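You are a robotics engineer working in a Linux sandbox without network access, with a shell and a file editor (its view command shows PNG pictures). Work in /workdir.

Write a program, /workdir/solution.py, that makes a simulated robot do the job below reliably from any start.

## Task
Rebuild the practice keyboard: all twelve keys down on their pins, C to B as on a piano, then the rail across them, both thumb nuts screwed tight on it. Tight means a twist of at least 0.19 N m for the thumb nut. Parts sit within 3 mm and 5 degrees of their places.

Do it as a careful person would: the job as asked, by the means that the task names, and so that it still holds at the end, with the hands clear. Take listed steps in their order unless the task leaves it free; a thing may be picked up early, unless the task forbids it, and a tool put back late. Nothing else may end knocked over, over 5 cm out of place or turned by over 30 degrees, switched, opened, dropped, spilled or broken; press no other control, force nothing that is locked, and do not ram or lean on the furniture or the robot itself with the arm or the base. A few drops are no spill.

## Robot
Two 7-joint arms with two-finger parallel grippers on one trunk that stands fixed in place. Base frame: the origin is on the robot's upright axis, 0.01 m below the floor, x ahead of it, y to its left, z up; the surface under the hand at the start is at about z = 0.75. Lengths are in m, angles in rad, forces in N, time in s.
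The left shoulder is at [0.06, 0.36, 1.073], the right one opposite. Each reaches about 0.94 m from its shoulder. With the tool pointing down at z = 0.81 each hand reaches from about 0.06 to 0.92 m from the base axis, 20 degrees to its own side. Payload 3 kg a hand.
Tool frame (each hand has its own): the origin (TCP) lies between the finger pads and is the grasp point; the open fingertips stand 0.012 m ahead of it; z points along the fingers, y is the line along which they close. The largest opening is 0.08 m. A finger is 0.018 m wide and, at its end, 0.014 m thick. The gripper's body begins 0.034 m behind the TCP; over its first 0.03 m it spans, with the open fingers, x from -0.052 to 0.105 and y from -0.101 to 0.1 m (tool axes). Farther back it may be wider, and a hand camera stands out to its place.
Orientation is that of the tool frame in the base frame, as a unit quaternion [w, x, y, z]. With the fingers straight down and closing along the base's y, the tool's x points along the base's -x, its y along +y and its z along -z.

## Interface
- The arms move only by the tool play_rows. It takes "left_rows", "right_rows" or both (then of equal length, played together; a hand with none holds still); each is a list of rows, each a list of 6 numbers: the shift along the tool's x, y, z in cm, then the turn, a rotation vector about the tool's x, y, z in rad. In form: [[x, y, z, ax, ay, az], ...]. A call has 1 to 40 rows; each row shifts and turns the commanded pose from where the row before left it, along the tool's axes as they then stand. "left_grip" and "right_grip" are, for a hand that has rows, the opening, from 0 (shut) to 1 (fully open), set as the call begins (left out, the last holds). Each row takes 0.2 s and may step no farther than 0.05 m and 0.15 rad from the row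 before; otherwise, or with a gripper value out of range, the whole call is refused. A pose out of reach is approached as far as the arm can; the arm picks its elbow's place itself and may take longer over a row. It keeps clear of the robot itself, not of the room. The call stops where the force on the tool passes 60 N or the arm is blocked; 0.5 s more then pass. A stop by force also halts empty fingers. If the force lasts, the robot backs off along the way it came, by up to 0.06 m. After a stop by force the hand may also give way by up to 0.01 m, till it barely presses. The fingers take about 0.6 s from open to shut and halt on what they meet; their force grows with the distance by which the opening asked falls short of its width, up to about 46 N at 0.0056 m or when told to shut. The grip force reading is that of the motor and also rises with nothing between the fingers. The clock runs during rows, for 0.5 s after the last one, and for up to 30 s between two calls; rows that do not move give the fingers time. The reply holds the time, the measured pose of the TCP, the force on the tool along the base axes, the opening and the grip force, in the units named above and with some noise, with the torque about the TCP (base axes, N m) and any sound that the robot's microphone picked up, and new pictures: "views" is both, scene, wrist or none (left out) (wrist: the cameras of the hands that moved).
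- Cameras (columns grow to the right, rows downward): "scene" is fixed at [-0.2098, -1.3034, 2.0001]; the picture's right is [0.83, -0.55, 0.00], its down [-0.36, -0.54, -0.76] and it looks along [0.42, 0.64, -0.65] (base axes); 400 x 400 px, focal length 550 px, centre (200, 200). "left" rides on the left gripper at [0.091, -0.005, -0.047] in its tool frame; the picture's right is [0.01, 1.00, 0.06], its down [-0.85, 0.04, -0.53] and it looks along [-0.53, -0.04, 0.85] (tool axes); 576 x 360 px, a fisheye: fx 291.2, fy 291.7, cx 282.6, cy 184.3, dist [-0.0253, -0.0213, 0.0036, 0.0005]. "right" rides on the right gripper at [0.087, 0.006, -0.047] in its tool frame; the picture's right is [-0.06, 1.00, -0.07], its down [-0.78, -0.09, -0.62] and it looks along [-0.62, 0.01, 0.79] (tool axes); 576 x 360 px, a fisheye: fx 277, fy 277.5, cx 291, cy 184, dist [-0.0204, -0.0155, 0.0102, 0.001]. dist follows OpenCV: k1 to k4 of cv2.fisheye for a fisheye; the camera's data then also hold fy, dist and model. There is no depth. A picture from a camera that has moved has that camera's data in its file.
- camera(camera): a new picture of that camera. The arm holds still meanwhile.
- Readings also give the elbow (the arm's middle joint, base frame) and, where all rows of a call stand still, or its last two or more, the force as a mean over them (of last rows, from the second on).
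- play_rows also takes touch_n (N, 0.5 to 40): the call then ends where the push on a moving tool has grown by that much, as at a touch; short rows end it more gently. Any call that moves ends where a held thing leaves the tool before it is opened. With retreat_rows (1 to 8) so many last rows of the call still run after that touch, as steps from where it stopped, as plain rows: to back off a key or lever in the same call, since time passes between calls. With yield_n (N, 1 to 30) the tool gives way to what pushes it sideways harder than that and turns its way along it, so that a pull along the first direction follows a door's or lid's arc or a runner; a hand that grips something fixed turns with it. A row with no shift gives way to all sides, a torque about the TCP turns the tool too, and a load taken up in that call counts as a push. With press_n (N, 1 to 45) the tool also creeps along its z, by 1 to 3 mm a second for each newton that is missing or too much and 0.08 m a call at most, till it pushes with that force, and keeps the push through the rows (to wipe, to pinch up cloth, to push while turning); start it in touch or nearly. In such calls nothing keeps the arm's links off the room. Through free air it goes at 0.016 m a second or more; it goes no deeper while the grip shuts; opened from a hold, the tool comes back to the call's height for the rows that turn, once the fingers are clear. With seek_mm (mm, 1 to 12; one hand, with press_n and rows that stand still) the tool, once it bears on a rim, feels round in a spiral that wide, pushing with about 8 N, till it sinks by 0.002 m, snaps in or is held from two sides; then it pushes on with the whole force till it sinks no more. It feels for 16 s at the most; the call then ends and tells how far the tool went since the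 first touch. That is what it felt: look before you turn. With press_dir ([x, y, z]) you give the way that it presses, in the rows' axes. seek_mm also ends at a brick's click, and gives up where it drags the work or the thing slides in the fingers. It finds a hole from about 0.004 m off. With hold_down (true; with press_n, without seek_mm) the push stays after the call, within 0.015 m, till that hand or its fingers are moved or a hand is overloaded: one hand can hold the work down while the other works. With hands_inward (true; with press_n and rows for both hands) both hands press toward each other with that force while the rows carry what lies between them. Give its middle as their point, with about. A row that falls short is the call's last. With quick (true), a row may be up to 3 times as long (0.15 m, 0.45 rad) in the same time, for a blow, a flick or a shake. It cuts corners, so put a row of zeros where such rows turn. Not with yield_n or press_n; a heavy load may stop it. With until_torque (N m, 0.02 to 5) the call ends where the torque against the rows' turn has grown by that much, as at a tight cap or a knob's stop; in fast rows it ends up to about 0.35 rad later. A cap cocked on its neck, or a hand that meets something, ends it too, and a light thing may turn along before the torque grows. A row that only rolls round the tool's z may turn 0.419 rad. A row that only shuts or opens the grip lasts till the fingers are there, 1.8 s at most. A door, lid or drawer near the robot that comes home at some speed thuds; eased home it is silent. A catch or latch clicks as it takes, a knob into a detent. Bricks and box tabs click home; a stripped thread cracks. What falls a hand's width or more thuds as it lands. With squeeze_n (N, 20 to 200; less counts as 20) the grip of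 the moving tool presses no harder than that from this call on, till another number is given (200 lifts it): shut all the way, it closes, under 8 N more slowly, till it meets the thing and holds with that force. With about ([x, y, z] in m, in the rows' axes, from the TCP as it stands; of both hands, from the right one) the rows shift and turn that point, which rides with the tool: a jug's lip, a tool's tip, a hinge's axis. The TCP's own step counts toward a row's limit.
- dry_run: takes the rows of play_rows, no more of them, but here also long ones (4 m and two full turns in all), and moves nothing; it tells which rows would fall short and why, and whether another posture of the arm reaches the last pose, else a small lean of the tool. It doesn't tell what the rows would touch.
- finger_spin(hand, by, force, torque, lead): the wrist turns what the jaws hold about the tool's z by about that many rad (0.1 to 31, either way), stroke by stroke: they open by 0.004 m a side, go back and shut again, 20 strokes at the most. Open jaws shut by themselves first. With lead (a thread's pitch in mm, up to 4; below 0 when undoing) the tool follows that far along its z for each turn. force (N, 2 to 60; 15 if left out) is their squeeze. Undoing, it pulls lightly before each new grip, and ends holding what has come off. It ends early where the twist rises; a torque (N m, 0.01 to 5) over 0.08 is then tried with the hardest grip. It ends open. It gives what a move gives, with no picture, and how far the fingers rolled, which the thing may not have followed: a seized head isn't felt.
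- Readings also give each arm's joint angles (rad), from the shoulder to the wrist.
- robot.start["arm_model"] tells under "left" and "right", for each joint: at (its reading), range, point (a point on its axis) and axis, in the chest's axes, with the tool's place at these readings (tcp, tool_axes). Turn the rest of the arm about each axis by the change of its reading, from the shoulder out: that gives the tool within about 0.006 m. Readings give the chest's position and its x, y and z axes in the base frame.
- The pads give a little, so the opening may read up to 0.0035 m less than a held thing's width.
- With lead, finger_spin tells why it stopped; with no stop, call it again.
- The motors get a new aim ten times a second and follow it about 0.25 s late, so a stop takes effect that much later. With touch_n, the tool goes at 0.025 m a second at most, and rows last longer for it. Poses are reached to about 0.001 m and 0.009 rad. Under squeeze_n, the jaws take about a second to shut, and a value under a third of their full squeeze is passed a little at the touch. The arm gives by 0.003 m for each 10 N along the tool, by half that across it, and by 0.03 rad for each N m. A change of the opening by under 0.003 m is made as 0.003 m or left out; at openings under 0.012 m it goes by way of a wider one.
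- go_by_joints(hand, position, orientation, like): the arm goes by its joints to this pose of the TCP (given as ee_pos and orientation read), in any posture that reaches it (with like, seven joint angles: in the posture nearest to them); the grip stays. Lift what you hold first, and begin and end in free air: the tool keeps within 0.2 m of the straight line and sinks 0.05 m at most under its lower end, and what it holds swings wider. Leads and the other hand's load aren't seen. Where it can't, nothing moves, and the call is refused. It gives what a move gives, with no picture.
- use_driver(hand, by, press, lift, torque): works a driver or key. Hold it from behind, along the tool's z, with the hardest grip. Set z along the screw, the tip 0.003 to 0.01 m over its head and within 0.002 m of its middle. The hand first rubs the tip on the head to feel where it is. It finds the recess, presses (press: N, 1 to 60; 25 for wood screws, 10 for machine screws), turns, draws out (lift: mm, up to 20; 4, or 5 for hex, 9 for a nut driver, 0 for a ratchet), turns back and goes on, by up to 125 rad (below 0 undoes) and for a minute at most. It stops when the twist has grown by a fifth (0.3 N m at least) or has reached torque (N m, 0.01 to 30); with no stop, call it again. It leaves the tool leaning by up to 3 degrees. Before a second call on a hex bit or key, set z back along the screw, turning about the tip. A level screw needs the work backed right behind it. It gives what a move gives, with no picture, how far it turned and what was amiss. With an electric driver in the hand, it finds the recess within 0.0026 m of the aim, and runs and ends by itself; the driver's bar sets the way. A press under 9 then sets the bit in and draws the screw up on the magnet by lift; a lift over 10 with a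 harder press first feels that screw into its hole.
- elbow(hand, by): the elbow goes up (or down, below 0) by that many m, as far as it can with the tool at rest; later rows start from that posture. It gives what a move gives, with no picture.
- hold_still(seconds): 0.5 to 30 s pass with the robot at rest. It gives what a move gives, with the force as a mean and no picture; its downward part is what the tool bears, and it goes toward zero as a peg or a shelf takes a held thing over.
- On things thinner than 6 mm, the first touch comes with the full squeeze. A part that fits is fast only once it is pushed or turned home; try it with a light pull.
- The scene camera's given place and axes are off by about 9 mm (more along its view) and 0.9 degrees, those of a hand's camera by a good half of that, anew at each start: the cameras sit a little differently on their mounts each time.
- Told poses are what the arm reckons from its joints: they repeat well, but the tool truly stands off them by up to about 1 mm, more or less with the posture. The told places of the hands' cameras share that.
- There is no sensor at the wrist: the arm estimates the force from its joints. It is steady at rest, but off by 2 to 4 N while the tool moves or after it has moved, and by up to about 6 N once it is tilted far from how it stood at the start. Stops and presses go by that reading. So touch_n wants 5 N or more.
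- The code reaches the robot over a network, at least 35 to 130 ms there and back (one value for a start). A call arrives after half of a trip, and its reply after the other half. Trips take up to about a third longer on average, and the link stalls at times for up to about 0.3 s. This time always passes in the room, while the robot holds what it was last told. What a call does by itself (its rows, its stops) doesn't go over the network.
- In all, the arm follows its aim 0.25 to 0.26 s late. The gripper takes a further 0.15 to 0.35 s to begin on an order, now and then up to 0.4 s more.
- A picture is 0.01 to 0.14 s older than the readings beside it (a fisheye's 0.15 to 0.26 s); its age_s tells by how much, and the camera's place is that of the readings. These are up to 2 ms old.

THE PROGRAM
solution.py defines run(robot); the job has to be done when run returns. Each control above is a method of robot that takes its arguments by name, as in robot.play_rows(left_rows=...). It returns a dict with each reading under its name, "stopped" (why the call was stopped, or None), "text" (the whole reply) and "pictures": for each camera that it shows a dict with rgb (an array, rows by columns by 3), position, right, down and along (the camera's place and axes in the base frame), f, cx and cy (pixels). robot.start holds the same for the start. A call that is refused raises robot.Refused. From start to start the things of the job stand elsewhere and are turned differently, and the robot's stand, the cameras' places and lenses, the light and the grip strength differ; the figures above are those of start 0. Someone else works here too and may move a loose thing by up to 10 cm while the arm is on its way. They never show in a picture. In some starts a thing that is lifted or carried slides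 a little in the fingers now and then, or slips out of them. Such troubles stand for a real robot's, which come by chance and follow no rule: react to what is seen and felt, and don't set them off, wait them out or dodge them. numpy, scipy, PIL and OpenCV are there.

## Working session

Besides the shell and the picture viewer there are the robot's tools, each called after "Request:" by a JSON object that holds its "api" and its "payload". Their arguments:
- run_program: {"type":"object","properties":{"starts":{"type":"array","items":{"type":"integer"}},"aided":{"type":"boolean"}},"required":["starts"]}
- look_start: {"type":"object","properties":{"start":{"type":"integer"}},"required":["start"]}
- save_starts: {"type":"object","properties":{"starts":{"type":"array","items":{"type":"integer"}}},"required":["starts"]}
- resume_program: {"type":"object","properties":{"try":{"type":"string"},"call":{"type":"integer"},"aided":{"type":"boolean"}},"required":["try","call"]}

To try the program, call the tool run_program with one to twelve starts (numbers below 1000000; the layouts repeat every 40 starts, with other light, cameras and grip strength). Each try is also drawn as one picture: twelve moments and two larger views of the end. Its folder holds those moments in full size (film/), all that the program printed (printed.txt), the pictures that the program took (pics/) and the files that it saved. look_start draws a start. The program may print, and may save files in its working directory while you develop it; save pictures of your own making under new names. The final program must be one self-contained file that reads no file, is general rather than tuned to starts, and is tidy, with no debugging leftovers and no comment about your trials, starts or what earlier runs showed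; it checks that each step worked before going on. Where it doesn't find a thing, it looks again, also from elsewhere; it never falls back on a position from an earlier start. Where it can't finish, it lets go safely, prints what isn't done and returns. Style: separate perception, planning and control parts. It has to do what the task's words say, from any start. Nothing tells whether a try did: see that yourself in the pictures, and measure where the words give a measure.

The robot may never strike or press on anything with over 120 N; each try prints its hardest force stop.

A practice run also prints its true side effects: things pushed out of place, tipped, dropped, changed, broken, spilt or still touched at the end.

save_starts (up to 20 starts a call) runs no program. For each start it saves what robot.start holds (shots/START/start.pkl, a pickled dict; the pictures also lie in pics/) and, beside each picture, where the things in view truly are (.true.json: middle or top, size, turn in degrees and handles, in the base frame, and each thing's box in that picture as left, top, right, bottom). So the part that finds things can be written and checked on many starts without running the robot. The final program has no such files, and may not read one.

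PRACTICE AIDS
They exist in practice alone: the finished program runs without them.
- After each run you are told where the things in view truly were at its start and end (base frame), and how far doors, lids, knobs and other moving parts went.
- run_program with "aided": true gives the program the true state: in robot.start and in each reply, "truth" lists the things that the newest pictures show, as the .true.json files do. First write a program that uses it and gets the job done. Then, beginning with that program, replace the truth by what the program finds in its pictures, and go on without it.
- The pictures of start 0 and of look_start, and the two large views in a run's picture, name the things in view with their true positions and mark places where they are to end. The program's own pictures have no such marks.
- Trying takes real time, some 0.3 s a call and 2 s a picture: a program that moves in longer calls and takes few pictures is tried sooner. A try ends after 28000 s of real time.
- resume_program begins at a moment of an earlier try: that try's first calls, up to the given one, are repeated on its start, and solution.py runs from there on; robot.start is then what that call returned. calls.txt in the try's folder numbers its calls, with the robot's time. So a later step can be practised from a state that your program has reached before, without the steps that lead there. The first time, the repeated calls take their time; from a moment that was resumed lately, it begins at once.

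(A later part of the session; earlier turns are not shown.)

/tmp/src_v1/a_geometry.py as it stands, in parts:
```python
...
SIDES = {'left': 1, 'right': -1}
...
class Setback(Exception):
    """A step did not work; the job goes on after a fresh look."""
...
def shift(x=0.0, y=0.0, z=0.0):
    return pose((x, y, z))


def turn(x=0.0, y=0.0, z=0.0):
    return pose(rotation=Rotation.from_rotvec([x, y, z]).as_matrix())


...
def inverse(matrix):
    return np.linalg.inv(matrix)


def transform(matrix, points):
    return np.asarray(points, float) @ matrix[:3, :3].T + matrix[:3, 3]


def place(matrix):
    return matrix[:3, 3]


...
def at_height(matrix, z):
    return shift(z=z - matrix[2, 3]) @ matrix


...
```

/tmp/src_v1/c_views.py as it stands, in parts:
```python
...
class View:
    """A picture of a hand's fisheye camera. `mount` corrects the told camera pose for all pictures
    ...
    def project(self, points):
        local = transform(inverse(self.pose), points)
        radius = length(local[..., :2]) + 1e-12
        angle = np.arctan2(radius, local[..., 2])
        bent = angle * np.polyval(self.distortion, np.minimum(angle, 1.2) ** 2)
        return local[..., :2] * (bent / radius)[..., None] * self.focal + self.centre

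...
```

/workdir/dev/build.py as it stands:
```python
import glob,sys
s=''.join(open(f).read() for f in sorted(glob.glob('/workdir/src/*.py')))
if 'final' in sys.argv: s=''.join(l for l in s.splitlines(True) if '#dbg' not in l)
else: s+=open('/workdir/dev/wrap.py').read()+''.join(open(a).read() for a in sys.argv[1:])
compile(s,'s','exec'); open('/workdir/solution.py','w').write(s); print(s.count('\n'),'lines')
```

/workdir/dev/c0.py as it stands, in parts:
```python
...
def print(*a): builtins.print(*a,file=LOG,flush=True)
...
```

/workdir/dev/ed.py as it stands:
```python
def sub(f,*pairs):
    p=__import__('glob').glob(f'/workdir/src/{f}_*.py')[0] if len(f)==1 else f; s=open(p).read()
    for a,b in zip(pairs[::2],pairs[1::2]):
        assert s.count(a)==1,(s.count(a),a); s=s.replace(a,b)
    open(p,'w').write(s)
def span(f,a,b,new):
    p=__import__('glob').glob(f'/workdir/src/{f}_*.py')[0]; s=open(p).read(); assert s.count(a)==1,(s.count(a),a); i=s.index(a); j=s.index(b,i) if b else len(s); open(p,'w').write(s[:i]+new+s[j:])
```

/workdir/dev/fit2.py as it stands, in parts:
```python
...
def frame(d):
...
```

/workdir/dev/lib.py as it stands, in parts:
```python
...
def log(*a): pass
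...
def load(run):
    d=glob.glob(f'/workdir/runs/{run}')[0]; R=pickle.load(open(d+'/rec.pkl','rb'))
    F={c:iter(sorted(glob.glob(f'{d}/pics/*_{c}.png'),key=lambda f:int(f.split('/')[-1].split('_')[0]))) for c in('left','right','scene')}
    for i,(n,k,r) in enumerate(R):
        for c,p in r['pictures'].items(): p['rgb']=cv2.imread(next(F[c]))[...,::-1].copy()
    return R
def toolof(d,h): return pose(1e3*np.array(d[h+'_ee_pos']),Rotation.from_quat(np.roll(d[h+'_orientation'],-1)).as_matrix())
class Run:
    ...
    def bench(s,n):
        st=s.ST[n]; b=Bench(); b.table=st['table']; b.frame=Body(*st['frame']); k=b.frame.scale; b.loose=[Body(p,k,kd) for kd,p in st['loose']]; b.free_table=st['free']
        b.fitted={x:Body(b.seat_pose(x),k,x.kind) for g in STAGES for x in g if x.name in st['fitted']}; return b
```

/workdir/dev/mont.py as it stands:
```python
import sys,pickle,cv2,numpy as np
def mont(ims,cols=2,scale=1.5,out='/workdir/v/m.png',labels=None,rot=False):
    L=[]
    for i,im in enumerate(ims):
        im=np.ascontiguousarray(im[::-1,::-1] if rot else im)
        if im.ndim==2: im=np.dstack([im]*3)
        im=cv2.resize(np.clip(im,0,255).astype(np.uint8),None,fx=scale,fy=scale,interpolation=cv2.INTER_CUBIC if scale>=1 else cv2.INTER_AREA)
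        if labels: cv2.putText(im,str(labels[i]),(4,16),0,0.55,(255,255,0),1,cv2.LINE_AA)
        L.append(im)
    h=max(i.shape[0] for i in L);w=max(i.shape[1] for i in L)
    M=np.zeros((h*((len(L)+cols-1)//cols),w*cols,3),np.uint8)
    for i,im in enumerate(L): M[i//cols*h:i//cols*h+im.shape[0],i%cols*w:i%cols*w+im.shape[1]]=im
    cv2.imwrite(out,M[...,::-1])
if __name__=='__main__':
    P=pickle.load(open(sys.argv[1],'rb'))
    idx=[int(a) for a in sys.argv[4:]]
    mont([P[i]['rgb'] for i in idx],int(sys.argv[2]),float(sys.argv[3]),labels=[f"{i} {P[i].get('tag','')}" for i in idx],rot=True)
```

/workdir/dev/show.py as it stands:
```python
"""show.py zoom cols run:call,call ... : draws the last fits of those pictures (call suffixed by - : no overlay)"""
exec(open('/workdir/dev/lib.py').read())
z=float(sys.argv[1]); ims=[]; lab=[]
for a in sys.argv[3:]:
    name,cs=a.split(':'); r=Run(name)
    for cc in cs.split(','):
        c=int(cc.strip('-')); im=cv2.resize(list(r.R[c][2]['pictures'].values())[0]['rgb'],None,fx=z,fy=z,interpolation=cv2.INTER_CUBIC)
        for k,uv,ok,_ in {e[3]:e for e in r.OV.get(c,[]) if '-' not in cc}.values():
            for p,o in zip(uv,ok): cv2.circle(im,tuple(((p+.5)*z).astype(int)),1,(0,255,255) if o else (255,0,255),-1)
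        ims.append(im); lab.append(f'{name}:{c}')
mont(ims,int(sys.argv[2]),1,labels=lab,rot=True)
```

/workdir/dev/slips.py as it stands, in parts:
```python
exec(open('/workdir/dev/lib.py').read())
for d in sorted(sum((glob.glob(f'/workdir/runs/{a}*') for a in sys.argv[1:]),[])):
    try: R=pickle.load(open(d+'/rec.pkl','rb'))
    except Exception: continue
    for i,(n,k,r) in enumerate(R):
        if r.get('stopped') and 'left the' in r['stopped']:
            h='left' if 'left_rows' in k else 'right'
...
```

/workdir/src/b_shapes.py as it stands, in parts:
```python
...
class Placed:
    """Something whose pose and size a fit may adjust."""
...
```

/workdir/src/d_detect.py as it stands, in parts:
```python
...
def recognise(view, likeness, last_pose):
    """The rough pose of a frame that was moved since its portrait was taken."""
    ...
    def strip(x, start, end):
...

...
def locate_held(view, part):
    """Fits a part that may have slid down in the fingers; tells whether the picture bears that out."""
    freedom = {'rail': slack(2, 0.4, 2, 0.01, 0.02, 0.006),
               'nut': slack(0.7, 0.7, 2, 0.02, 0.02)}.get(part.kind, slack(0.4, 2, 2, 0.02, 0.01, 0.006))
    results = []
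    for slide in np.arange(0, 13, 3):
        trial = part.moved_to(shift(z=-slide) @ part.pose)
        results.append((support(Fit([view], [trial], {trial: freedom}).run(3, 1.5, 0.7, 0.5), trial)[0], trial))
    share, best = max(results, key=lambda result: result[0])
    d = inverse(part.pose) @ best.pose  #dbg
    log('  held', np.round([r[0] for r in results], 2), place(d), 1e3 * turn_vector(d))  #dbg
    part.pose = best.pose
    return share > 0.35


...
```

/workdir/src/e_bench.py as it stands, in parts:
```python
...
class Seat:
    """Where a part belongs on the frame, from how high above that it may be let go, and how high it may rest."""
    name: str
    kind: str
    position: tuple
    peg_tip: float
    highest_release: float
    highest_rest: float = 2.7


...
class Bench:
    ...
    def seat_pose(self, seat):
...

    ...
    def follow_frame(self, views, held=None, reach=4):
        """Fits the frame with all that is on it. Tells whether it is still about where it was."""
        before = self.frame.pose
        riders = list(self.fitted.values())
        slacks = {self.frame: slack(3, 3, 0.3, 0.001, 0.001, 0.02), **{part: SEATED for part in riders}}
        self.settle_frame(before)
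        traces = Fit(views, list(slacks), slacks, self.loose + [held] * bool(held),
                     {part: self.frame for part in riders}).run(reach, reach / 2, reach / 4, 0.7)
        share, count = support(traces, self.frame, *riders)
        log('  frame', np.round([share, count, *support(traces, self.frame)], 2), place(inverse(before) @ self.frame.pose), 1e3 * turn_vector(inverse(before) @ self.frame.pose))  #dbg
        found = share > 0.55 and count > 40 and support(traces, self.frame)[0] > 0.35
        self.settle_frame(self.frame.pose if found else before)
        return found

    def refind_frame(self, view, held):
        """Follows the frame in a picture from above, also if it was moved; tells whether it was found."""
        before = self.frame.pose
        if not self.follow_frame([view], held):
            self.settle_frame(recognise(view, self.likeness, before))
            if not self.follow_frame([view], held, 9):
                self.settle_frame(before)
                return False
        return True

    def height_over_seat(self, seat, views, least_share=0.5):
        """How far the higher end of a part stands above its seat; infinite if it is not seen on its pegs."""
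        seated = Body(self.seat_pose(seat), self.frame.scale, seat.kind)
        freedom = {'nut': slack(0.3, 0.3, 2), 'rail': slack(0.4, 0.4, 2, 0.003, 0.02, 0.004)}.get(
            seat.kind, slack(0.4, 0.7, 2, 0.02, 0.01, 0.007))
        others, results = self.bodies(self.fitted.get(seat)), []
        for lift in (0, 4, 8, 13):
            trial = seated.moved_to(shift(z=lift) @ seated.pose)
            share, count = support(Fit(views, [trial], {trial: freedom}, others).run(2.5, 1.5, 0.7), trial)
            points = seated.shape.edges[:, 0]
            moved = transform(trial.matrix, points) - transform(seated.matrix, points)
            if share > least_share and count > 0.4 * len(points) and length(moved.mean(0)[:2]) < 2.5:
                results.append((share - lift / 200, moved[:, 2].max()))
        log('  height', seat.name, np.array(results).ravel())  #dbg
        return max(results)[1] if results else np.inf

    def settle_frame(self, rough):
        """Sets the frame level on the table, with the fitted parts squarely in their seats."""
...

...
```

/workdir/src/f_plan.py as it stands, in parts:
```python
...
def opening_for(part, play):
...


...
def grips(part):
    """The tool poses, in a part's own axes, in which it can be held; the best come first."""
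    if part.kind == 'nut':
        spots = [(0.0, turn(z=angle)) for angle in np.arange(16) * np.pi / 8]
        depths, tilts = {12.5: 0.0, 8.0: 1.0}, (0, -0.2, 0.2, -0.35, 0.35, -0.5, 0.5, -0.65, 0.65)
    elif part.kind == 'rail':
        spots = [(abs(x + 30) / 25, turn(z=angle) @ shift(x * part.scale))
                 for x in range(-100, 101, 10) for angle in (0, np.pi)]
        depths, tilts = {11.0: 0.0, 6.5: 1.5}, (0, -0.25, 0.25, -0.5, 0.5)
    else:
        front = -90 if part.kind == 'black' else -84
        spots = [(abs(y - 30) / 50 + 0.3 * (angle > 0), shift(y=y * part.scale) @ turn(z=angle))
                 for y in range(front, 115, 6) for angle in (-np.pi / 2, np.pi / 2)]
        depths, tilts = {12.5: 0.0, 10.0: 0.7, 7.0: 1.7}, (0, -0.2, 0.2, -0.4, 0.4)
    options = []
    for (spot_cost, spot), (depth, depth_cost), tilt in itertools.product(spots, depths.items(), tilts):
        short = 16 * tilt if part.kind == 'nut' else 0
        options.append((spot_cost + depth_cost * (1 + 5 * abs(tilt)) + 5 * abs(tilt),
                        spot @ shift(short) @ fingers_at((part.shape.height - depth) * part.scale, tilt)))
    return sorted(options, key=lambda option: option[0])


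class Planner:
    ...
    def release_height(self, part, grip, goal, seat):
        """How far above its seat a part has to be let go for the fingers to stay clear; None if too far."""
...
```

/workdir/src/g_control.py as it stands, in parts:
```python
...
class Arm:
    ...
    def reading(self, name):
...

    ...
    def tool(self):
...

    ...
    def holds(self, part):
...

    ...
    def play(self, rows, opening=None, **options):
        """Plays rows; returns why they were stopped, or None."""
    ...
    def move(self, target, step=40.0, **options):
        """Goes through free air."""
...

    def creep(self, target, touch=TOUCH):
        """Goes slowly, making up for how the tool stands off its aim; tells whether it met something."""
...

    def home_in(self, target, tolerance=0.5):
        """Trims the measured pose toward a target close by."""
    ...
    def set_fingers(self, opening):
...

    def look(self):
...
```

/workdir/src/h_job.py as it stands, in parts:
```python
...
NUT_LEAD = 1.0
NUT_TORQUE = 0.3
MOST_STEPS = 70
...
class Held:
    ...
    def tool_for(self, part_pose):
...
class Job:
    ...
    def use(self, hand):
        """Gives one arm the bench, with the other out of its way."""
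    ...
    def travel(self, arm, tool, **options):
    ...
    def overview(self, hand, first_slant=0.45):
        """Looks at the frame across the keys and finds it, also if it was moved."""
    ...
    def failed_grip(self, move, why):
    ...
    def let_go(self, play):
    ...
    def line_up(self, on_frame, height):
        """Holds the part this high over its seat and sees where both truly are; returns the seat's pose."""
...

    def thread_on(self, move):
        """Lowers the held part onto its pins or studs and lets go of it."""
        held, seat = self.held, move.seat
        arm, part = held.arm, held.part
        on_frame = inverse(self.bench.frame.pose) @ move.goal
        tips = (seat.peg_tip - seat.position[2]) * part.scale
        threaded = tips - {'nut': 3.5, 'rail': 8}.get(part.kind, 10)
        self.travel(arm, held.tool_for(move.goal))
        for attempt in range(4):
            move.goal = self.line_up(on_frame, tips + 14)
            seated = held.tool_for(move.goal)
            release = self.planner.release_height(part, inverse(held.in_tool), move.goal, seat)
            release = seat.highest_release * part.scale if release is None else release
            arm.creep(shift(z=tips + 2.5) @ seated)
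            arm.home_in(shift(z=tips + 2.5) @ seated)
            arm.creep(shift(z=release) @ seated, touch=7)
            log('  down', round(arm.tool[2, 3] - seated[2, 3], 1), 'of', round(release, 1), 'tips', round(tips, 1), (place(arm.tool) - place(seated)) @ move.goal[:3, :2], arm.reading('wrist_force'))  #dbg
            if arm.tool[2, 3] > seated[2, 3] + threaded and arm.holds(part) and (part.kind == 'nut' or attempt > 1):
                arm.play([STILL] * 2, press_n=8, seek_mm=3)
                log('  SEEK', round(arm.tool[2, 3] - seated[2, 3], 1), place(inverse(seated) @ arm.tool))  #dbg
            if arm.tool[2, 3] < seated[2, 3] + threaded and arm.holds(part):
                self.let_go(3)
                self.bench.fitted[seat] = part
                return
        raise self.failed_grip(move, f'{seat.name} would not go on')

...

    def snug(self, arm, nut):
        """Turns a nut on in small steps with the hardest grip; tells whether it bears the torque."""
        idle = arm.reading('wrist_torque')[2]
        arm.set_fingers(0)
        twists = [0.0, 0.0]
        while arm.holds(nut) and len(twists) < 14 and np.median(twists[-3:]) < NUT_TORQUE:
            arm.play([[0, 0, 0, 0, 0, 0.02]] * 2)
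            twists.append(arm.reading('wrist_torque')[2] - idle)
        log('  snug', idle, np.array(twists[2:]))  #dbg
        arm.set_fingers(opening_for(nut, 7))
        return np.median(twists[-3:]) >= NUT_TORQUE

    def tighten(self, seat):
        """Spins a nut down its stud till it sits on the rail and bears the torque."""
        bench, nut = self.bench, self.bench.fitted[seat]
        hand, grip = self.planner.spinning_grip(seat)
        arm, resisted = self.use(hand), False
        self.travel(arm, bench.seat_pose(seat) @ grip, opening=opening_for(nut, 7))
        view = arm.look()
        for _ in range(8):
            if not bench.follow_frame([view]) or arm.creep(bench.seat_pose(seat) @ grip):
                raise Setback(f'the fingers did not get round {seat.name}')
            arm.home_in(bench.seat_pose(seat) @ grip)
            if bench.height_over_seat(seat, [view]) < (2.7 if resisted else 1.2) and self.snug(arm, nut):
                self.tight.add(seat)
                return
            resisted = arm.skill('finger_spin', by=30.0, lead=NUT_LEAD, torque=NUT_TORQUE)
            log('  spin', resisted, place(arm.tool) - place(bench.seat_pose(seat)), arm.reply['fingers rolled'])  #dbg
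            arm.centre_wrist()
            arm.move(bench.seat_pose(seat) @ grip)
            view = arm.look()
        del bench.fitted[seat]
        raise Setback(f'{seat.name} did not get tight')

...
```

```bash
cd /workdir && cat > /tmp/e.py <<'E'
exec(open('/workdir/dev/ed.py').read())
sub('f',"np.arange(16) * np.pi / 8]","np.arange(32) * 13 * np.pi / 16]","short = 16 * tilt","short = 19 * tilt")
sub('d',"return share > 0.35","return share > 0.25")
sub('e',"Tells whether it is still about where it was.","Returns how well it fits; zero if it is not where it was.",
"        return found\n","        return share * found\n","highest_rest: float = 2.7","highest_rest: float = 4")
span('e','    def refind_frame','    def height_over_seat','''    def refind_frame(self, view, held):
        """Follows the frame in a picture from above, also if it was moved; tells whether it was found."""
        share = self.follow_frame([view], held)
        if share < 0.85:
            nearby = self.frame.pose
            self.settle_frame(recognise(view, self.likeness, nearby))
            if self.follow_frame([view], held, 9) and self.follow_frame([view], held) > share:
                return True
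            self.settle_frame(nearby)
        return share > 0

''')
span('h','    def thread_on(self','    def snug(self','''    def feel_for_pegs(self, seated, tips, release):
        """Lowers the held part; where it lands on the pegs' tips, lifts it and tries again close by."""
        arm, part = self.held.arm, self.held.part
        tries, depth = {'nut': (12, 3.5), 'rail': (6, 8)}.get(part.kind, (4, 10))
        for k in range(tries):
            target = shift(*transform(turn(z=2.4 * k), (0.62 * np.sqrt(k), 0, 0))) @ seated
            arm.creep(shift(z=tips + 2.5) @ (at_height(arm.tool, target[2, 3]) if k else target))
            arm.home_in(shift(z=tips + 2.5) @ target)
            arm.creep(shift(z=release) @ target, touch=7)
            log('  down', round(arm.tool[2, 3] - seated[2, 3], 1), 'of', round(release, 1), 'tips', round(tips, 1), place(inverse(seated) @ arm.tool)[:2], 'PECK' * (k > 0))  #dbg
            if not arm.holds(part):
                raise Setback('the part slipped out of the fingers')
            if arm.tool[2, 3] < seated[2, 3] + tips - depth:
                return True
        return False

    def thread_on(self, move):
        """Brings the held part onto its pins or studs and lets go of it."""
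        held, seat, part = self.held, move.seat, move.part
        on_frame = inverse(self.bench.frame.pose) @ move.goal
        tips = (seat.peg_tip - seat.position[2]) * part.scale
        self.travel(held.arm, held.tool_for(move.goal))
        for _ in range(3):
            move.goal = self.line_up(on_frame, tips + 14)
            release = self.planner.release_height(part, inverse(held.in_tool), move.goal, seat)
            release = seat.highest_release * part.scale if release is None else release
            if self.feel_for_pegs(held.tool_for(move.goal), tips, release):
                self.let_go(3)
                self.bench.fitted[seat] = part
                return
        raise self.failed_grip(move, f'{seat.name} would not go on')

    def resting_height(self, move, slant):
        views = [self.use(move.hand).look(), self.overview(move.hand, slant)]
        return self.bench.height_over_seat(move.seat, views)

    def check_seat(self, move):
        """Sees that a part went all the way down; if that is in doubt, presses on it and looks again."""
        self.work_spot = place(move.goal)
        if self.resting_height(move, 0.45) < move.seat.highest_rest - 1.3:
            return
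        arm = self.use(move.hand)
        log('  PRESS')  #dbg
        self.travel(arm, move.goal @ move.grip, opening=0)
        arm.creep(shift(z=8) @ move.goal @ move.grip, touch=7)
        if self.resting_height(move, 0.3) > move.seat.highest_rest:
            del self.bench.fitted[move.seat]
            raise Setback(f'{move.seat.name} is not down in its place')

''')
span('h','    def snug(self','    def tighten','''    def snug(self, arm, nut):
        """Turns a nut on in small steps with the hardest grip; tells whether it bears the torque."""
        idle = arm.reading('wrist_torque')[2]
        arm.set_fingers(0)
        twists = [0.0] * 5
        while arm.holds(nut) and len(twists) < 20 and np.mean(twists[-5:]) < NUT_TORQUE:
            arm.play([[0, 0, 0, 0, 0, 0.02]] * 2)
            twists.append(arm.reading('wrist_torque')[2] - idle)
        log('  snug', idle, np.array(twists[5:]))  #dbg
        arm.set_fingers(opening_for(nut, 7))
        return np.mean(twists[-5:]) >= NUT_TORQUE

''')
sub('/workdir/dev/summ.py',"'SEEK'","'PECK'","a[-3:]}","a[-5:]}")
E
python /tmp/e.py && python dev/build.py && python dev/show.py 1.5 2 019_start1:415,415- 2>&1 | tail -1; grep -n 'frame \[' runs/019_start1/log.txt | tail -1 | cut -c1-50
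```

```text
1731 lines
IndexError: list index out of range
219:420  986   frame [  0.95 287.     0.92  36.  ]
```

```bash
cd /workdir && cat > /tmp/e.py <<'E'
exec(open('/workdir/dev/ed.py').read())
sub('h',"(at_height(arm.tool, target[2, 3]) if k else target))","target)","NUT_TORQUE = 0.3","NUT_TORQUE = 0.28")
sub('/workdir/dev/show.py',"c=int(cc.strip('-')); im","c=max(i for i in range(int(cc.strip('-'))+1) if r.R[i][2]['pictures']); im")
E
python /tmp/e.py && python dev/build.py && python dev/show.py 1.5 2 019_start1:415,415-
```

```text
1731 lines
```

View /workdir/v/m.png

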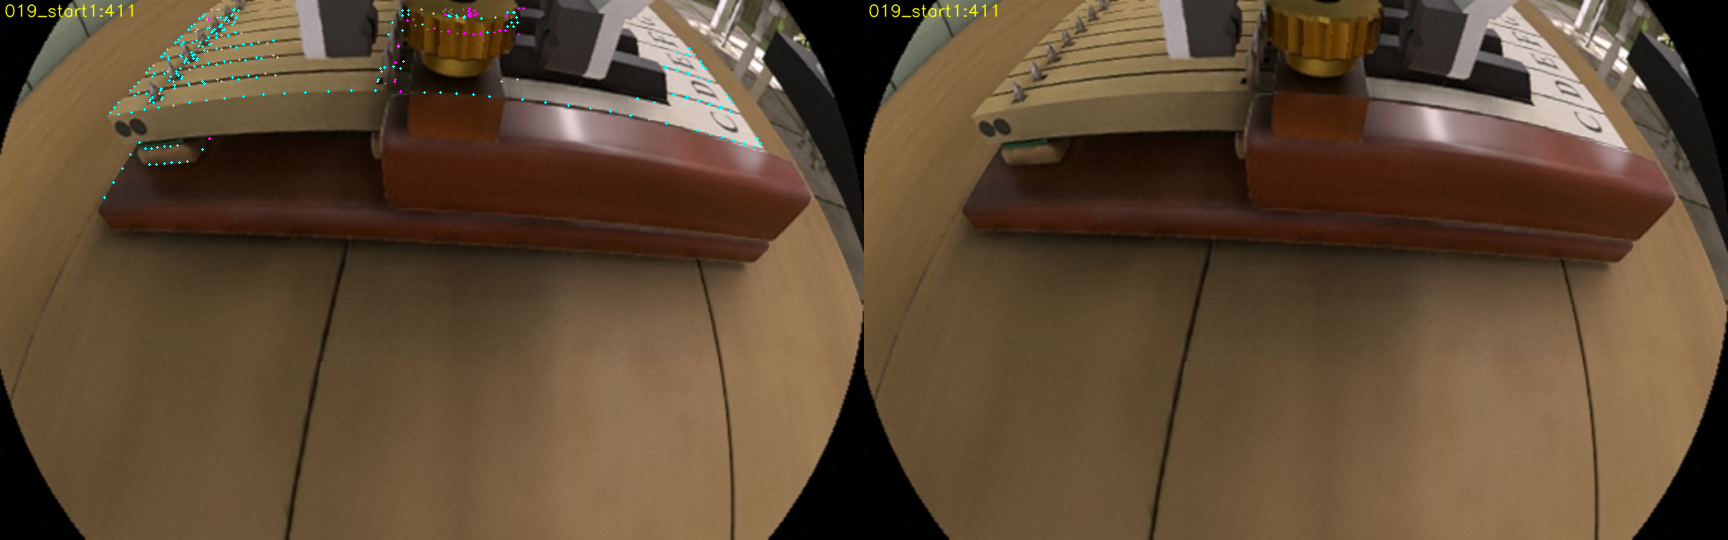

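```bash
cd /workdir && cat > /tmp/a.py <<'E'
exec(open('/workdir/dev/lib.py').read())
o=[]
for f in glob.glob('shots/*/start.pkl'):
    s=pickle.load(open(f,'rb'))
    for h in SIDES:
        T=toolof(s,h); v=View(s['pictures'][h],Placed(),T,24); o.append(np.r_[v.project(place(T)),transform(inverse(T),v.eye)])
o=np.array(o); print(np.percentile(o,[0,10,50,90,100],axis=0))
E
python /tmp/a.py
```

```text
[[244.39 275.83  83.08  -6.71 -49.28]
 [261.56 294.35  85.29  -5.05 -48.1 ]
 [286.53 317.79  88.95  -1.   -45.51]
 [313.28 337.32  92.75   4.35 -42.73]
 [322.97 348.06  95.41   6.   -41.52]]
```

```bash
cd /workdir && cat > /tmp/e.py <<'E'
exec(open('/workdir/dev/ed.py').read())
sub('h',"            arm.move(bench.seat_pose(seat) @ grip)\n","            arm.move(shift(z=15) @ bench.seat_pose(seat) @ grip)\n")
E
python /tmp/e.py && python dev/build.py
```

```text
1731 lines
```

Request:
{"api": "run_program", "payload": {"starts": [123,124,125,126,128,130,131,132]}}

```text
start 123: the program ran to its end; ended at 1522 s after 567 calls; force stops 0; side effects: none; picture: runs/020_start123/film.png
truly, at the start (base frame, m): practice keyboard frame middle [0.599, -0.005, 0.774], turned -107.0 degrees; white c key middle [0.56, -0.218, 0.744], turned -105.0 degrees; black key middle [0.561, -0.172, 0.75], turned -108.0 degrees; white d key middle [0.509, -0.372, 0.744], turned -102.0 degrees; black key middle [0.855, 0.122, 0.75], turned -163.0 degrees; white e key middle [0.658, 0.471, 0.744], turned -95.0 degrees; white f key middle [0.571, 0.166, 0.744], turned -99.0 degrees; black key middle [0.664, 0.362, 0.75], turned -104.0 degrees; white g key middle [0.601, 0.325, 0.744], turned 77.0 degrees; black key middle [0.572, -0.332, 0.75], turned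 80.0 degrees; white a key middle [0.597, 0.238, 0.744], turned -94.0 degrees; black key middle [0.605, -0.487, 0.75], turned 116.0 degrees; white b key middle [0.776, 0.223, 0.744], turned 161.0 degrees; key rail middle [0.554, -0.277, 0.743], turned 166.0 degrees; thumb nut middle [0.827, -0.053, 0.744], turned -176.0 degrees; thumb nut middle [0.766, -0.203, 0.744], turned 94.0 degrees
truly, at the end (base frame, m): practice keyboard frame middle [0.597, -0.006, 0.774], turned -107.0 degrees; white c key middle [0.619, 0.061, 0.774], turned -108.0 degrees; black key middle [0.602, -0.072, 0.779], turned -107.0 degrees; white d key middle [0.612, 0.039, 0.774], turned -108.0 degrees; black key middle [0.63, 0.018, 0.779], turned -108.0 degrees; white e key middle [0.605, 0.016, 0.774], turned -107.0 degrees; white f key middle [0.598, -0.006, 0.774], turned -107.0 degrees; black key middle [0.638, 0.044, 0.779], turned -107.0 degrees; white g key middle [0.591, -0.028, 0.774], turned -107.0 degrees; black key middle [0.609, -0.046, 0.779], turned -108.0 degrees; white a key middle [0.584, -0.05, 0.774], turned -108.0 degrees; black key middle [0.617, -0.021, 0.779], turned -107.0 degrees; white b key middle [0.577, -0.072, 0.774], turned -108.0 degrees; key rail middle [0.594, -0.006, 0.792], turned 73.0 degrees; thumb nut middle [0.622, 0.086, 0.806], turned 98.0 degrees; thumb nut middle [0.566, -0.096, 0.806], turned -91.0 degrees
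The keyboard is rebuilt.

start 124: the program ran to its end; ended at 1080 s after 525 calls; force stops 0; side effects: none; picture: runs/020_start124/film.png
truly, at the start (base frame, m): practice keyboard frame middle [0.668, 0.037, 0.784], turned -83.0 degrees; white c key middle [0.672, -0.319, 0.753], turned 93.0 degrees; black key middle [0.681, -0.106, 0.758], turned -83.0 degrees; white d key middle [0.571, 0.393, 0.753], turned 81.0 degrees; black key middle [0.628, 0.227, 0.758], turned -93.0 degrees; white e key middle [0.654, -0.173, 0.753], turned -78.0 degrees; white f key middle [0.644, 0.184, 0.753], turned -91.0 degrees; black key middle [0.632, 0.5, 0.758], turned 92.0 degrees; white g key middle [0.572, 0.435, 0.753], turned -99.0 degrees; black key middle [0.691, -0.272, 0.758], turned -88.0 degrees; white a key middle [0.702, -0.212, 0.753], turned -79.0 degrees; black key middle [0.652, -0.427, 0.758], turned -106.0 degrees; white b key middle [0.584, 0.284, 0.753], turned -78.0 degrees; key rail middle [0.771, 0.366, 0.752], turned -82.0 degrees; thumb nut middle [0.869, -0.169, 0.753], turned 75.0 degrees; thumb nut middle [0.889, -0.047, 0.753], turned -33.0 degrees
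truly, at the end (base frame, m): practice keyboard frame middle [0.67, 0.038, 0.784], turned -82.0 degrees; white c key middle [0.661, 0.111, 0.784], turned -82.0 degrees; black key middle [0.695, 0.032, 0.79], turned -82.0 degrees; white d key middle [0.665, 0.087, 0.784], turned -82.0 degrees; black key middle [0.691, 0.075, 0.79], turned -82.0 degrees; white e key middle [0.668, 0.063, 0.784], turned -83.0 degrees; white f key middle [0.671, 0.038, 0.784], turned -82.0 degrees; black key middle [0.686, 0.104, 0.79], turned -82.0 degrees; white g key middle [0.674, 0.013, 0.784], turned -82.0 degrees; black key middle [0.7, 0.005, 0.79], turned -82.0 degrees; white a key middle [0.677, -0.011, 0.784], turned -82.0 degrees; black key middle [0.703, -0.023, 0.79], turned -82.0 degrees; white b key middle [0.681, -0.035, 0.784], turned -82.0 degrees; key rail middle [0.667, 0.038, 0.803], turned -83.0 degrees; thumb nut middle [0.68, -0.062, 0.818], turned 66.0 degrees; thumb nut middle [0.889, -0.047, 0.753], turned -33.0 degrees
Setback: the hand met something beside the part
Setback: the part is not under the hand
Setback: the hand met something beside the part
Setback: the hand met something beside the part
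Setback: no part can be taken
Setback: no part can be taken
Setback: no part can be taken
Setback: no part can be taken
Setback: no part can be taken
Not done: the left thumb nut is not on; the left thumb nut is not tight

start 125: the program ran to its end; ended at 1104 s after 485 calls; force stops 0; side effects: none; picture: runs/020_start125/film.png
truly, at the start (base frame, m): practice keyboard frame middle [0.681, 0.054, 0.777], turned -74.0 degrees; white c key middle [0.546, -0.344, 0.745], turned 83.0 degrees; black key middle [0.482, -0.151, 0.751], turned -83.0 degrees; white d key middle [0.444, 0.51, 0.745], turned -57.0 degrees; black key middle [0.485, 0.212, 0.751], turned -84.0 degrees; white e key middle [0.516, -0.186, 0.745], turned -80.0 degrees; white f key middle [0.519, -0.234, 0.745], turned -82.0 degrees; black key middle [0.503, 0.394, 0.751], turned -97.0 degrees; white g key middle [0.448, 0.342, 0.745], turned 91.0 degrees; black key middle [0.586, -0.28, 0.751], turned -89.0 degrees; white a key middle [0.465, 0.261, 0.745], turned 108.0 degrees; black key middle [0.631, -0.444, 0.751], turned -73.0 degrees; white b key middle [0.478, 0.17, 0.745], turned 99.0 degrees; key rail middle [0.65, 0.329, 0.744], turned -84.0 degrees; thumb nut middle [0.721, -0.142, 0.745], turned -69.0 degrees; thumb nut middle [0.426, -0.496, 0.745], turned 19.0 degrees
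truly, at the end (base frame, m): practice keyboard frame middle [0.68, 0.053, 0.777], turned -74.0 degrees; white c key middle [0.661, 0.125, 0.777], turned -74.0 degrees; black key middle [0.695, 0.094, 0.783], turned -74.0 degrees; white d key middle [0.668, 0.101, 0.777], turned -74.0 degrees; black key middle [0.707, 0.052, 0.783], turned -74.0 degrees; white e key middle [0.674, 0.078, 0.777], turned -75.0 degrees; white f key middle [0.681, 0.054, 0.777], turned -74.0 degrees; black key middle [0.686, 0.122, 0.783], turned -74.0 degrees; white g key middle [0.688, 0.03, 0.777], turned -74.0 degrees; black key middle [0.722, -0.002, 0.783], turned -74.0 degrees; white a key middle [0.694, 0.006, 0.777], turned -74.0 degrees; black key middle [0.713, 0.024, 0.783], turned -74.0 degrees; white b key middle [0.701, -0.018, 0.777], turned -74.0 degrees; key rail middle [0.677, 0.052, 0.796], turned -74.0 degrees; thumb nut middle [0.649, 0.149, 0.812], turned 20.0 degrees; thumb nut middle [0.704, -0.045, 0.812], turned -34.0 degrees
Setback: stopped in row 5 (left hand): the held thing left the tool
The keyboard is rebuilt.

start 126: the program ran to its end; ended at 1012 s after 450 calls; force stops 0; side effects: none; picture: runs/020_start126/film.png
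truly, at the start (base frame, m): practice keyboard frame middle [0.565, -0.05, 0.776], turned -86.0 degrees; white c key middle [0.547, -0.465, 0.747], turned -82.0 degrees; black key middle [0.542, -0.19, 0.752], turned -89.0 degrees; white d key middle [0.463, 0.214, 0.747], turned 101.0 degrees; black key middle [0.523, 0.136, 0.752], turned -81.0 degrees; white e key middle [0.532, -0.291, 0.747], turned -87.0 degrees; white f key middle [0.462, 0.082, 0.747], turned -92.0 degrees; black key middle [0.79, 0.057, 0.752], turned 161.0 degrees; white g key middle [0.595, 0.456, 0.747], turned -70.0 degrees; black key middle [0.501, -0.377, 0.752], turned -80.0 degrees; white a key middle [0.527, -0.332, 0.747], turned -88.0 degrees; black key middle [0.68, -0.557, 0.752], turned 98.0 degrees; white b key middle [0.46, 0.32, 0.747], turned -88.0 degrees; key rail middle [0.672, 0.242, 0.746], turned -91.0 degrees; thumb nut middle [0.705, -0.337, 0.747], turned -62.0 degrees; thumb nut middle [0.756, -0.077, 0.747], turned 123.0 degrees
truly, at the end (base frame, m): practice keyboard frame middle [0.563, -0.05, 0.776], turned -86.0 degrees; white c key middle [0.56, 0.018, 0.776], turned -86.0 degrees; black key middle [0.589, -0.082, 0.781], turned -86.0 degrees; white d key middle [0.561, -0.005, 0.776], turned -86.0 degrees; black key middle [0.583, 0.01, 0.781], turned -86.0 degrees; white e key middle [0.563, -0.028, 0.776], turned -86.0 degrees; white f key middle [0.565, -0.05, 0.776], turned -86.0 degrees; black key middle [0.59, -0.108, 0.781], turned -86.0 degrees; white g key middle [0.566, -0.073, 0.776], turned -86.0 degrees; black key middle [0.586, -0.057, 0.781], turned -86.0 degrees; white a key middle [0.568, -0.095, 0.776], turned -86.0 degrees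; black key middle [0.585, -0.017, 0.781], turned -86.0 degrees; white b key middle [0.569, -0.117, 0.776], turned -86.0 degrees; key rail middle [0.56, -0.05, 0.793], turned -86.0 degrees; thumb nut middle [0.567, -0.142, 0.807], turned 130.0 degrees; thumb nut middle [0.554, 0.042, 0.807], turned 91.0 degrees
The keyboard is rebuilt.

start 128: the program ran to its end; ended at 1054 s after 447 calls; force stops 0; side effects: none; picture: runs/020_start128/film.png
truly, at the start (base frame, m): practice keyboard frame middle [0.608, -0.092, 0.778], turned -109.0 degrees; white c key middle [0.583, -0.351, 0.749], turned -101.0 degrees; black key middle [0.585, -0.227, 0.754], turned -105.0 degrees; white d key middle [0.521, -0.451, 0.749], turned -100.0 degrees; black key middle [0.673, 0.14, 0.754], turned -89.0 degrees; white e key middle [0.663, 0.222, 0.749], turned 80.0 degrees; white f key middle [0.816, 0.177, 0.749], turned 164.0 degrees; black key middle [0.669, 0.303, 0.754], turned -92.0 degrees; white g key middle [0.568, 0.072, 0.749], turned -108.0 degrees; black key middle [0.546, -0.392, 0.754], turned -95.0 degrees; white a key middle [0.588, -0.294, 0.749], turned 77.0 degrees; black key middle [0.569, -0.508, 0.754], turned -94.0 degrees; white b key middle [0.591, 0.189, 0.749], turned -97.0 degrees; key rail middle [0.602, 0.39, 0.748], turned -27.0 degrees; thumb nut middle [0.778, -0.377, 0.749], turned 155.0 degrees; thumb nut middle [0.526, -0.541, 0.749], turned -115.0 degrees
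truly, at the end (base frame, m): practice keyboard frame middle [0.607, -0.092, 0.778], turned -110.0 degrees; white c key middle [0.631, -0.029, 0.778], turned -109.0 degrees; black key middle [0.618, -0.132, 0.783], turned -110.0 degrees; white d key middle [0.622, -0.05, 0.778], turned -110.0 degrees; black key middle [0.609, -0.157, 0.783], turned -109.0 degrees; white e key middle [0.616, -0.072, 0.778], turned -109.0 degrees; white f key middle [0.608, -0.093, 0.778], turned -109.0 degrees; black key middle [0.626, -0.108, 0.783], turned -110.0 degrees; white g key middle [0.601, -0.115, 0.778], turned -110.0 degrees; black key middle [0.648, -0.045, 0.783], turned -109.0 degrees; white a key middle [0.593, -0.136, 0.778], turned -110.0 degrees; black key middle [0.639, -0.07, 0.783], turned -110.0 degrees; white b key middle [0.585, -0.157, 0.778], turned -109.0 degrees; key rail middle [0.604, -0.091, 0.795], turned -110.0 degrees; thumb nut middle [0.573, -0.179, 0.81], turned 5.0 degrees; thumb nut middle [0.635, -0.004, 0.81], turned -166.0 degrees
The keyboard is rebuilt.

start 130: the program ran to its end; ended at 1013 s after 444 calls; force stops 0; side effects: none; picture: runs/020_start130/film.png
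truly, at the start (base frame, m): practice keyboard frame middle [0.528, 0.104, 0.788], turned -88.0 degrees; white c key middle [0.474, 0.274, 0.757], turned 96.0 degrees; black key middle [0.758, 0.083, 0.762], turned 13.0 degrees; white d key middle [0.486, 0.353, 0.757], turned 98.0 degrees; black key middle [0.521, 0.315, 0.762], turned -83.0 degrees; white e key middle [0.618, -0.416, 0.757], turned -65.0 degrees; white f key middle [0.468, 0.41, 0.757], turned 97.0 degrees; black key middle [0.498, 0.477, 0.762], turned -86.0 degrees; white g key middle [0.517, -0.094, 0.757], turned 90.0 degrees; black key middle [0.57, -0.252, 0.762], turned -92.0 degrees; white a key middle [0.516, -0.155, 0.757], turned -94.0 degrees; black key middle [0.612, -0.297, 0.762], turned -98.0 degrees; white b key middle [0.65, 0.449, 0.757], turned 7.0 degrees; key rail middle [0.484, 0.551, 0.756], turned -167.0 degrees; thumb nut middle [0.616, -0.045, 0.757], turned 19.0 degrees; thumb nut middle [0.573, -0.051, 0.757], turned 103.0 degrees
truly, at the end (base frame, m): practice keyboard frame middle [0.524, 0.104, 0.788], turned -88.0 degrees; white c key middle [0.522, 0.176, 0.788], turned -88.0 degrees; black key middle [0.546, 0.167, 0.793], turned -88.0 degrees; white d key middle [0.524, 0.153, 0.788], turned -88.0 degrees; black key middle [0.55, 0.096, 0.793], turned -88.0 degrees; white e key middle [0.524, 0.128, 0.788], turned -88.0 degrees; white f key middle [0.525, 0.104, 0.788], turned -88.0 degrees; black key middle [0.547, 0.138, 0.793], turned -88.0 degrees; white g key middle [0.526, 0.08, 0.788], turned -88.0 degrees; black key middle [0.551, 0.068, 0.793], turned -88.0 degrees; white a key middle [0.528, 0.055, 0.788], turned -88.0 degrees; black key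 middle [0.551, 0.041, 0.793], turned -88.0 degrees; white b key middle [0.528, 0.031, 0.788], turned -88.0 degrees; key rail middle [0.521, 0.104, 0.806], turned 92.0 degrees; thumb nut middle [0.524, 0.005, 0.822], turned 125.0 degrees; thumb nut middle [0.517, 0.203, 0.822], turned -20.0 degrees
Setback: the part is not under the hand
The keyboard is rebuilt.

start 131: the program ran to its end; ended at 1218 s after 558 calls; force stops 0; side effects: none; picture: runs/020_start131/film.png
truly, at the start (base frame, m): practice keyboard frame middle [0.587, -0.199, 0.783], turned -114.0 degrees; white c key middle [0.661, 0.22, 0.751], turned 51.0 degrees; black key middle [0.545, -0.353, 0.757], turned -112.0 degrees; white d key middle [0.509, -0.429, 0.751], turned -118.0 degrees; black key middle [0.614, -0.018, 0.757], turned 73.0 degrees; white e key middle [0.873, -0.168, 0.751], turned 125.0 degrees; white f key middle [0.645, 0.071, 0.751], turned 65.0 degrees; black key middle [0.64, 0.152, 0.757], turned -117.0 degrees; white g key middle [0.612, 0.027, 0.751], turned -113.0 degrees; black key middle [0.684, -0.573, 0.757], turned 1.0 degrees; white a key middle [0.448, -0.469, 0.751], turned 64.0 degrees; black key middle [0.424, -0.712, 0.757], turned -91.0 degrees; white b key middle [0.443, -0.567, 0.751], turned -97.0 degrees; key rail middle [0.806, 0.015, 0.75], turned -109.0 degrees; thumb nut middle [0.826, -0.49, 0.751], turned -119.0 degrees; thumb nut middle [0.784, -0.358, 0.751], turned -14.0 degrees
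truly, at the end (base frame, m): practice keyboard frame middle [0.586, -0.2, 0.783], turned -115.0 degrees; white c key middle [0.617, -0.133, 0.783], turned -115.0 degrees; black key middle [0.624, -0.18, 0.788], turned -114.0 degrees; white d key middle [0.608, -0.156, 0.783], turned -114.0 degrees; black key middle [0.581, -0.27, 0.788], turned -114.0 degrees; white e key middle [0.598, -0.179, 0.783], turned -114.0 degrees; white f key middle [0.588, -0.201, 0.783], turned -115.0 degrees; black key middle [0.593, -0.244, 0.788], turned -115.0 degrees; white g key middle [0.576, -0.223, 0.783], turned -115.0 degrees; black key middle [0.636, -0.152, 0.788], turned -114.0 degrees; white a key middle [0.567, -0.246, 0.783], turned -114.0 degrees; black key middle [0.605, -0.219, 0.788], turned -114.0 degrees; white b key middle [0.556, -0.268, 0.783], turned -115.0 degrees; key rail middle [0.584, -0.199, 0.801], turned -115.0 degrees; thumb nut middle [0.625, -0.107, 0.817], turned 145.0 degrees; thumb nut middle [0.541, -0.291, 0.817], turned 130.0 degrees
Setback: stopped in row 5 (right hand): the held thing left the tool
Setback: the part is not under the hand
Setback: stopped in row 4 (right hand): the held thing left the tool
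Setback: stopped in row 8 (right hand): the held thing left the tool
The keyboard is rebuilt.

start 132: the program ran to its end; ended at 1166 s after 493 calls; force stops 0; side effects: none; picture: runs/020_start132/film.png
truly, at the start (base frame, m): practice keyboard frame middle [0.496, -0.021, 0.782], turned -87.0 degrees; white c key middle [0.605, 0.422, 0.754], turned 87.0 degrees; black key middle [0.459, -0.173, 0.759], turned -93.0 degrees; white d key middle [0.553, -0.38, 0.754], turned -80.0 degrees; black key middle [0.598, 0.139, 0.759], turned -84.0 degrees; white e key middle [0.525, -0.216, 0.754], turned -89.0 degrees; white f key middle [0.529, 0.23, 0.754], turned -95.0 degrees; black key middle [0.465, 0.337, 0.759], turned -87.0 degrees; white g key middle [0.864, 0.026, 0.754], turned 31.0 degrees; black key middle [0.5, -0.302, 0.759], turned -91.0 degrees; white a key middle [0.493, 0.298, 0.754], turned 94.0 degrees; black key middle [0.542, -0.485, 0.759], turned -50.0 degrees; white b key middle [0.489, -0.264, 0.754], turned -93.0 degrees; key rail middle [0.71, 0.278, 0.753], turned -84.0 degrees; thumb nut middle [0.689, -0.241, 0.754], turned 2.0 degrees; thumb nut middle [0.79, -0.217, 0.754], turned -123.0 degrees
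truly, at the end (base frame, m): practice keyboard frame middle [0.494, -0.022, 0.782], turned -87.0 degrees; white c key middle [0.491, 0.046, 0.782], turned -87.0 degrees; black key middle [0.52, -0.054, 0.788], turned -87.0 degrees; white d key middle [0.492, 0.023, 0.782], turned -87.0 degrees; black key middle [0.514, 0.037, 0.788], turned -87.0 degrees; white e key middle [0.494, 0.0, 0.782], turned -87.0 degrees; white f key middle [0.495, -0.021, 0.782], turned -87.0 degrees; black key middle [0.515, 0.011, 0.788], turned -87.0 degrees; white g key middle [0.497, -0.044, 0.782], turned -87.0 degrees; black key middle [0.52, -0.079, 0.788], turned -87.0 degrees; white a key middle [0.499, -0.066, 0.782], turned -87.0 degrees; black key middle [0.517, -0.028, 0.788], turned -87.0 degrees; white b key middle [0.5, -0.088, 0.782], turned -87.0 degrees; key rail middle [0.491, -0.022, 0.799], turned -86.0 degrees; thumb nut middle [0.486, 0.069, 0.814], turned 156.0 degrees; thumb nut middle [0.496, -0.113, 0.814], turned -84.0 degrees
Setback: stopped in row 6 (right hand): the held thing left the tool
Setback: the part is not under the hand
The keyboard is rebuilt.
```

```bash
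cd /workdir && python dev/summ.py 020 && python dev/slips.py 019 020 && awk '$1>=435' runs/020_start124/log.txt | grep -v 'found\|height\|frame \[' | head -24 | cut -c1-170
```

```text
020_start123 h -0.9..1.1 s0.83 held0.55 293:relay-black 370:PECK 376:PECK 382:PECK 422:snug15[0.25,0.25,0.22,0.25,0.21] 448:snug15[0.28,0.3,0.27,0.19,0.31] 470:snug15[0.04,0.17,0.17,0.08,0.17] 484:snug5[0.37,0.33,0.32,0.27,0.26] 548:snug15[0.13,0.22,0.1,0.06,0.15] 564:snug5[0.28,0.24,0.34,0.37,0.26]
020_start124 h -0.0..2.3 s0.78 held0.71 296:relay-black 349:relay-nut 358:!ething beside the part 367:relay-nut 372:! is not under the hand 441:snug15[-0.08,0.04,0.19,0.26,-0.07] 460:snug8[0.16,0.38,0.53,0.3,0.44] 461:relay-nut 468:!ething beside the part 477:relay-nut 483:!ething beside the part 486:frame(0.91,0.8,-0.62,2.44) 492:!K no part can be taken 500:!K no part can be taken 508:!K no part can be taken 516:!K no part can be taken 524:!K no part can be taken
020_start125 h -1.8..2.0 s0.76 held0.58 131:!ld thing left the tool 342:frame(0.64,0.54,2.65,3.94) 361:PECK 398:snug15[0.09,0.01,-0.01,0.03,0.13] 415:snug6[0.42,0.36,0.26,0.18,0.57] 439:PECK 444:PECK 482:snug5[0.45,0.33,0.4,0.18,0.21]
020_start126 h -0.6..0.9 s0.83 held0.57 337:down-rail[23.9,8.3,26.7] 340:PECK 369:frame(0.34,0.32,1.08,-1.01) 394:snug6[0.1,0.2,0.38,0.28,0.47] 447:snug5[0.1,0.11,0.5,0.67,0.51]
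020_start128 h -0.3..0.9 s0.78 held0.66 293:relay-G 393:snug10[0.28,0.14,0.39,0.29,0.45] 416:PECK 444:snug4[0.36,0.49,0.3,0.58]
020_start130 h -0.1..1.8 s0.81 held0.60 150:! is not under the hand 400:snug4[0.36,0.13,0.39,0.56] 441:snug4[0.4,0.46,0.4,0.49]
020_start131 h -0.7..1.0 s0.75 held0.59 97:!ld thing left the tool 204:! is not under the hand 322:relay-black 347:!ld thing left the tool 452:snug15[0.02,-0.01,-0.05,-0.01,-0.09] 465:snug6[0.17,0.11,0.38,0.48,0.75] 475:!ld thing left the tool 537:snug15[0.17,0.04,0.1,-0.06,0.04] 555:snug7[0.14,0.21,0.49,0.54,0.52]
020_start132 h -0.7..2.6 s0.78 held0.42 407:snug5[0.37,0.34,0.29,0.37,0.48] 418:!ld thing left the tool 431:! is not under the hand 490:snug5[0.43,0.29,0.32,0.29,0.35]
019_start33 75 right 8 [706.   29.4 761.6] [-0.1  0.  78.5] 0.0101 0.0 []
019_start4 72 left 8 [607.7 499.7 760. ] [-0.5  0.2 57.2] 0.0118 0.0 []
020_start125 131 left 8 [399.4 339.8 752. ] [-0.4  0.  64.3] 0.012 0.0 []
020_start131 97 right 8 [ 573.1 -363.5  758.6] [ 0.  -1.2 63.4] 0.0118 0.0 []
020_start131 347 right 23 [485.8  43.6 863.2] [ 32.  -58.9  -0.7] 0.0118 0.0 []
020_start131 475 right 8 [ 825.2 -489.4  759. ] [ -0.3  -0.3 103.8] 0.0264 0.0 []
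020_start132 418 right 23 [ 688.2 -241.9  866.6] [-46.3  72.4   0.3] 0.0234 0.0 ['heard: thud']
435  919     > play_rows ['hardest press of base, trunk or arm so far: 46 N']
436  920     > play_rows ['hardest press of base, trunk or arm so far: 46 N']
437  921     > play_rows ['hardest press of base, trunk or arm so far: 46 N']
438  922     > play_rows ['hardest press of base, trunk or arm so far: 46 N']
439  923     > play_rows ['hardest press of base, trunk or arm so far: 46 N']
440  924     > play_rows ['hardest press of base, trunk or arm so far: 46 N']
441  925     > play_rows ['hardest press of base, trunk or arm so far: 46 N']
441  925   snug -0.08 [ 0.27  0.1  -0.08  0.09  0.11  0.13  0.1   0.18  0.11 -0.03 -0.08  0.04  0.19  0.26 -0.07]
442  926     > play_rows ['hardest press of base, trunk or arm so far: 46 N']
443  940     > finger_spin ['hardest press of base, trunk or arm so far: 46 N', 'stopped: the twist at the wrist rose to the torque asked for']
443  940   spin the twist at the wrist rose to the torque asked for [-0.04 -0.13 17.55] 0.384
444  943     > play_rows ['hardest press of base, trunk or arm so far: 46 N']
445  944     > play_rows ['hardest press of base, trunk or arm so far: 46 N']
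446  945     > play_rows ['hardest press of base, trunk or arm so far: 46 N']
447  946     > play_rows ['hardest press of base, trunk or arm so far: 46 N']
448  947     > play_rows ['hardest press of base, trunk or arm so far: 46 N']
449  948     > play_rows ['hardest press of base, trunk or arm so far: 46 N']
450  948     > play_rows ['hardest press of base, trunk or arm so far: 46 N']
451  949     > play_rows ['hardest press of base, trunk or arm so far: 46 N']
451  949   home 3 [ 0.16  0.02 -0.65] [8.47 0.52 0.46]
452  950     > play_rows ['hardest press of base, trunk or arm so far: 46 N']
453  952     > play_rows ['hardest press of base, trunk or arm so far: 46 N']
454  952     > play_rows ['hardest press of base, trunk or arm so far: 46 N']
455  953     > play_rows ['hardest press of base, trunk or arm so far: 46 N']
```

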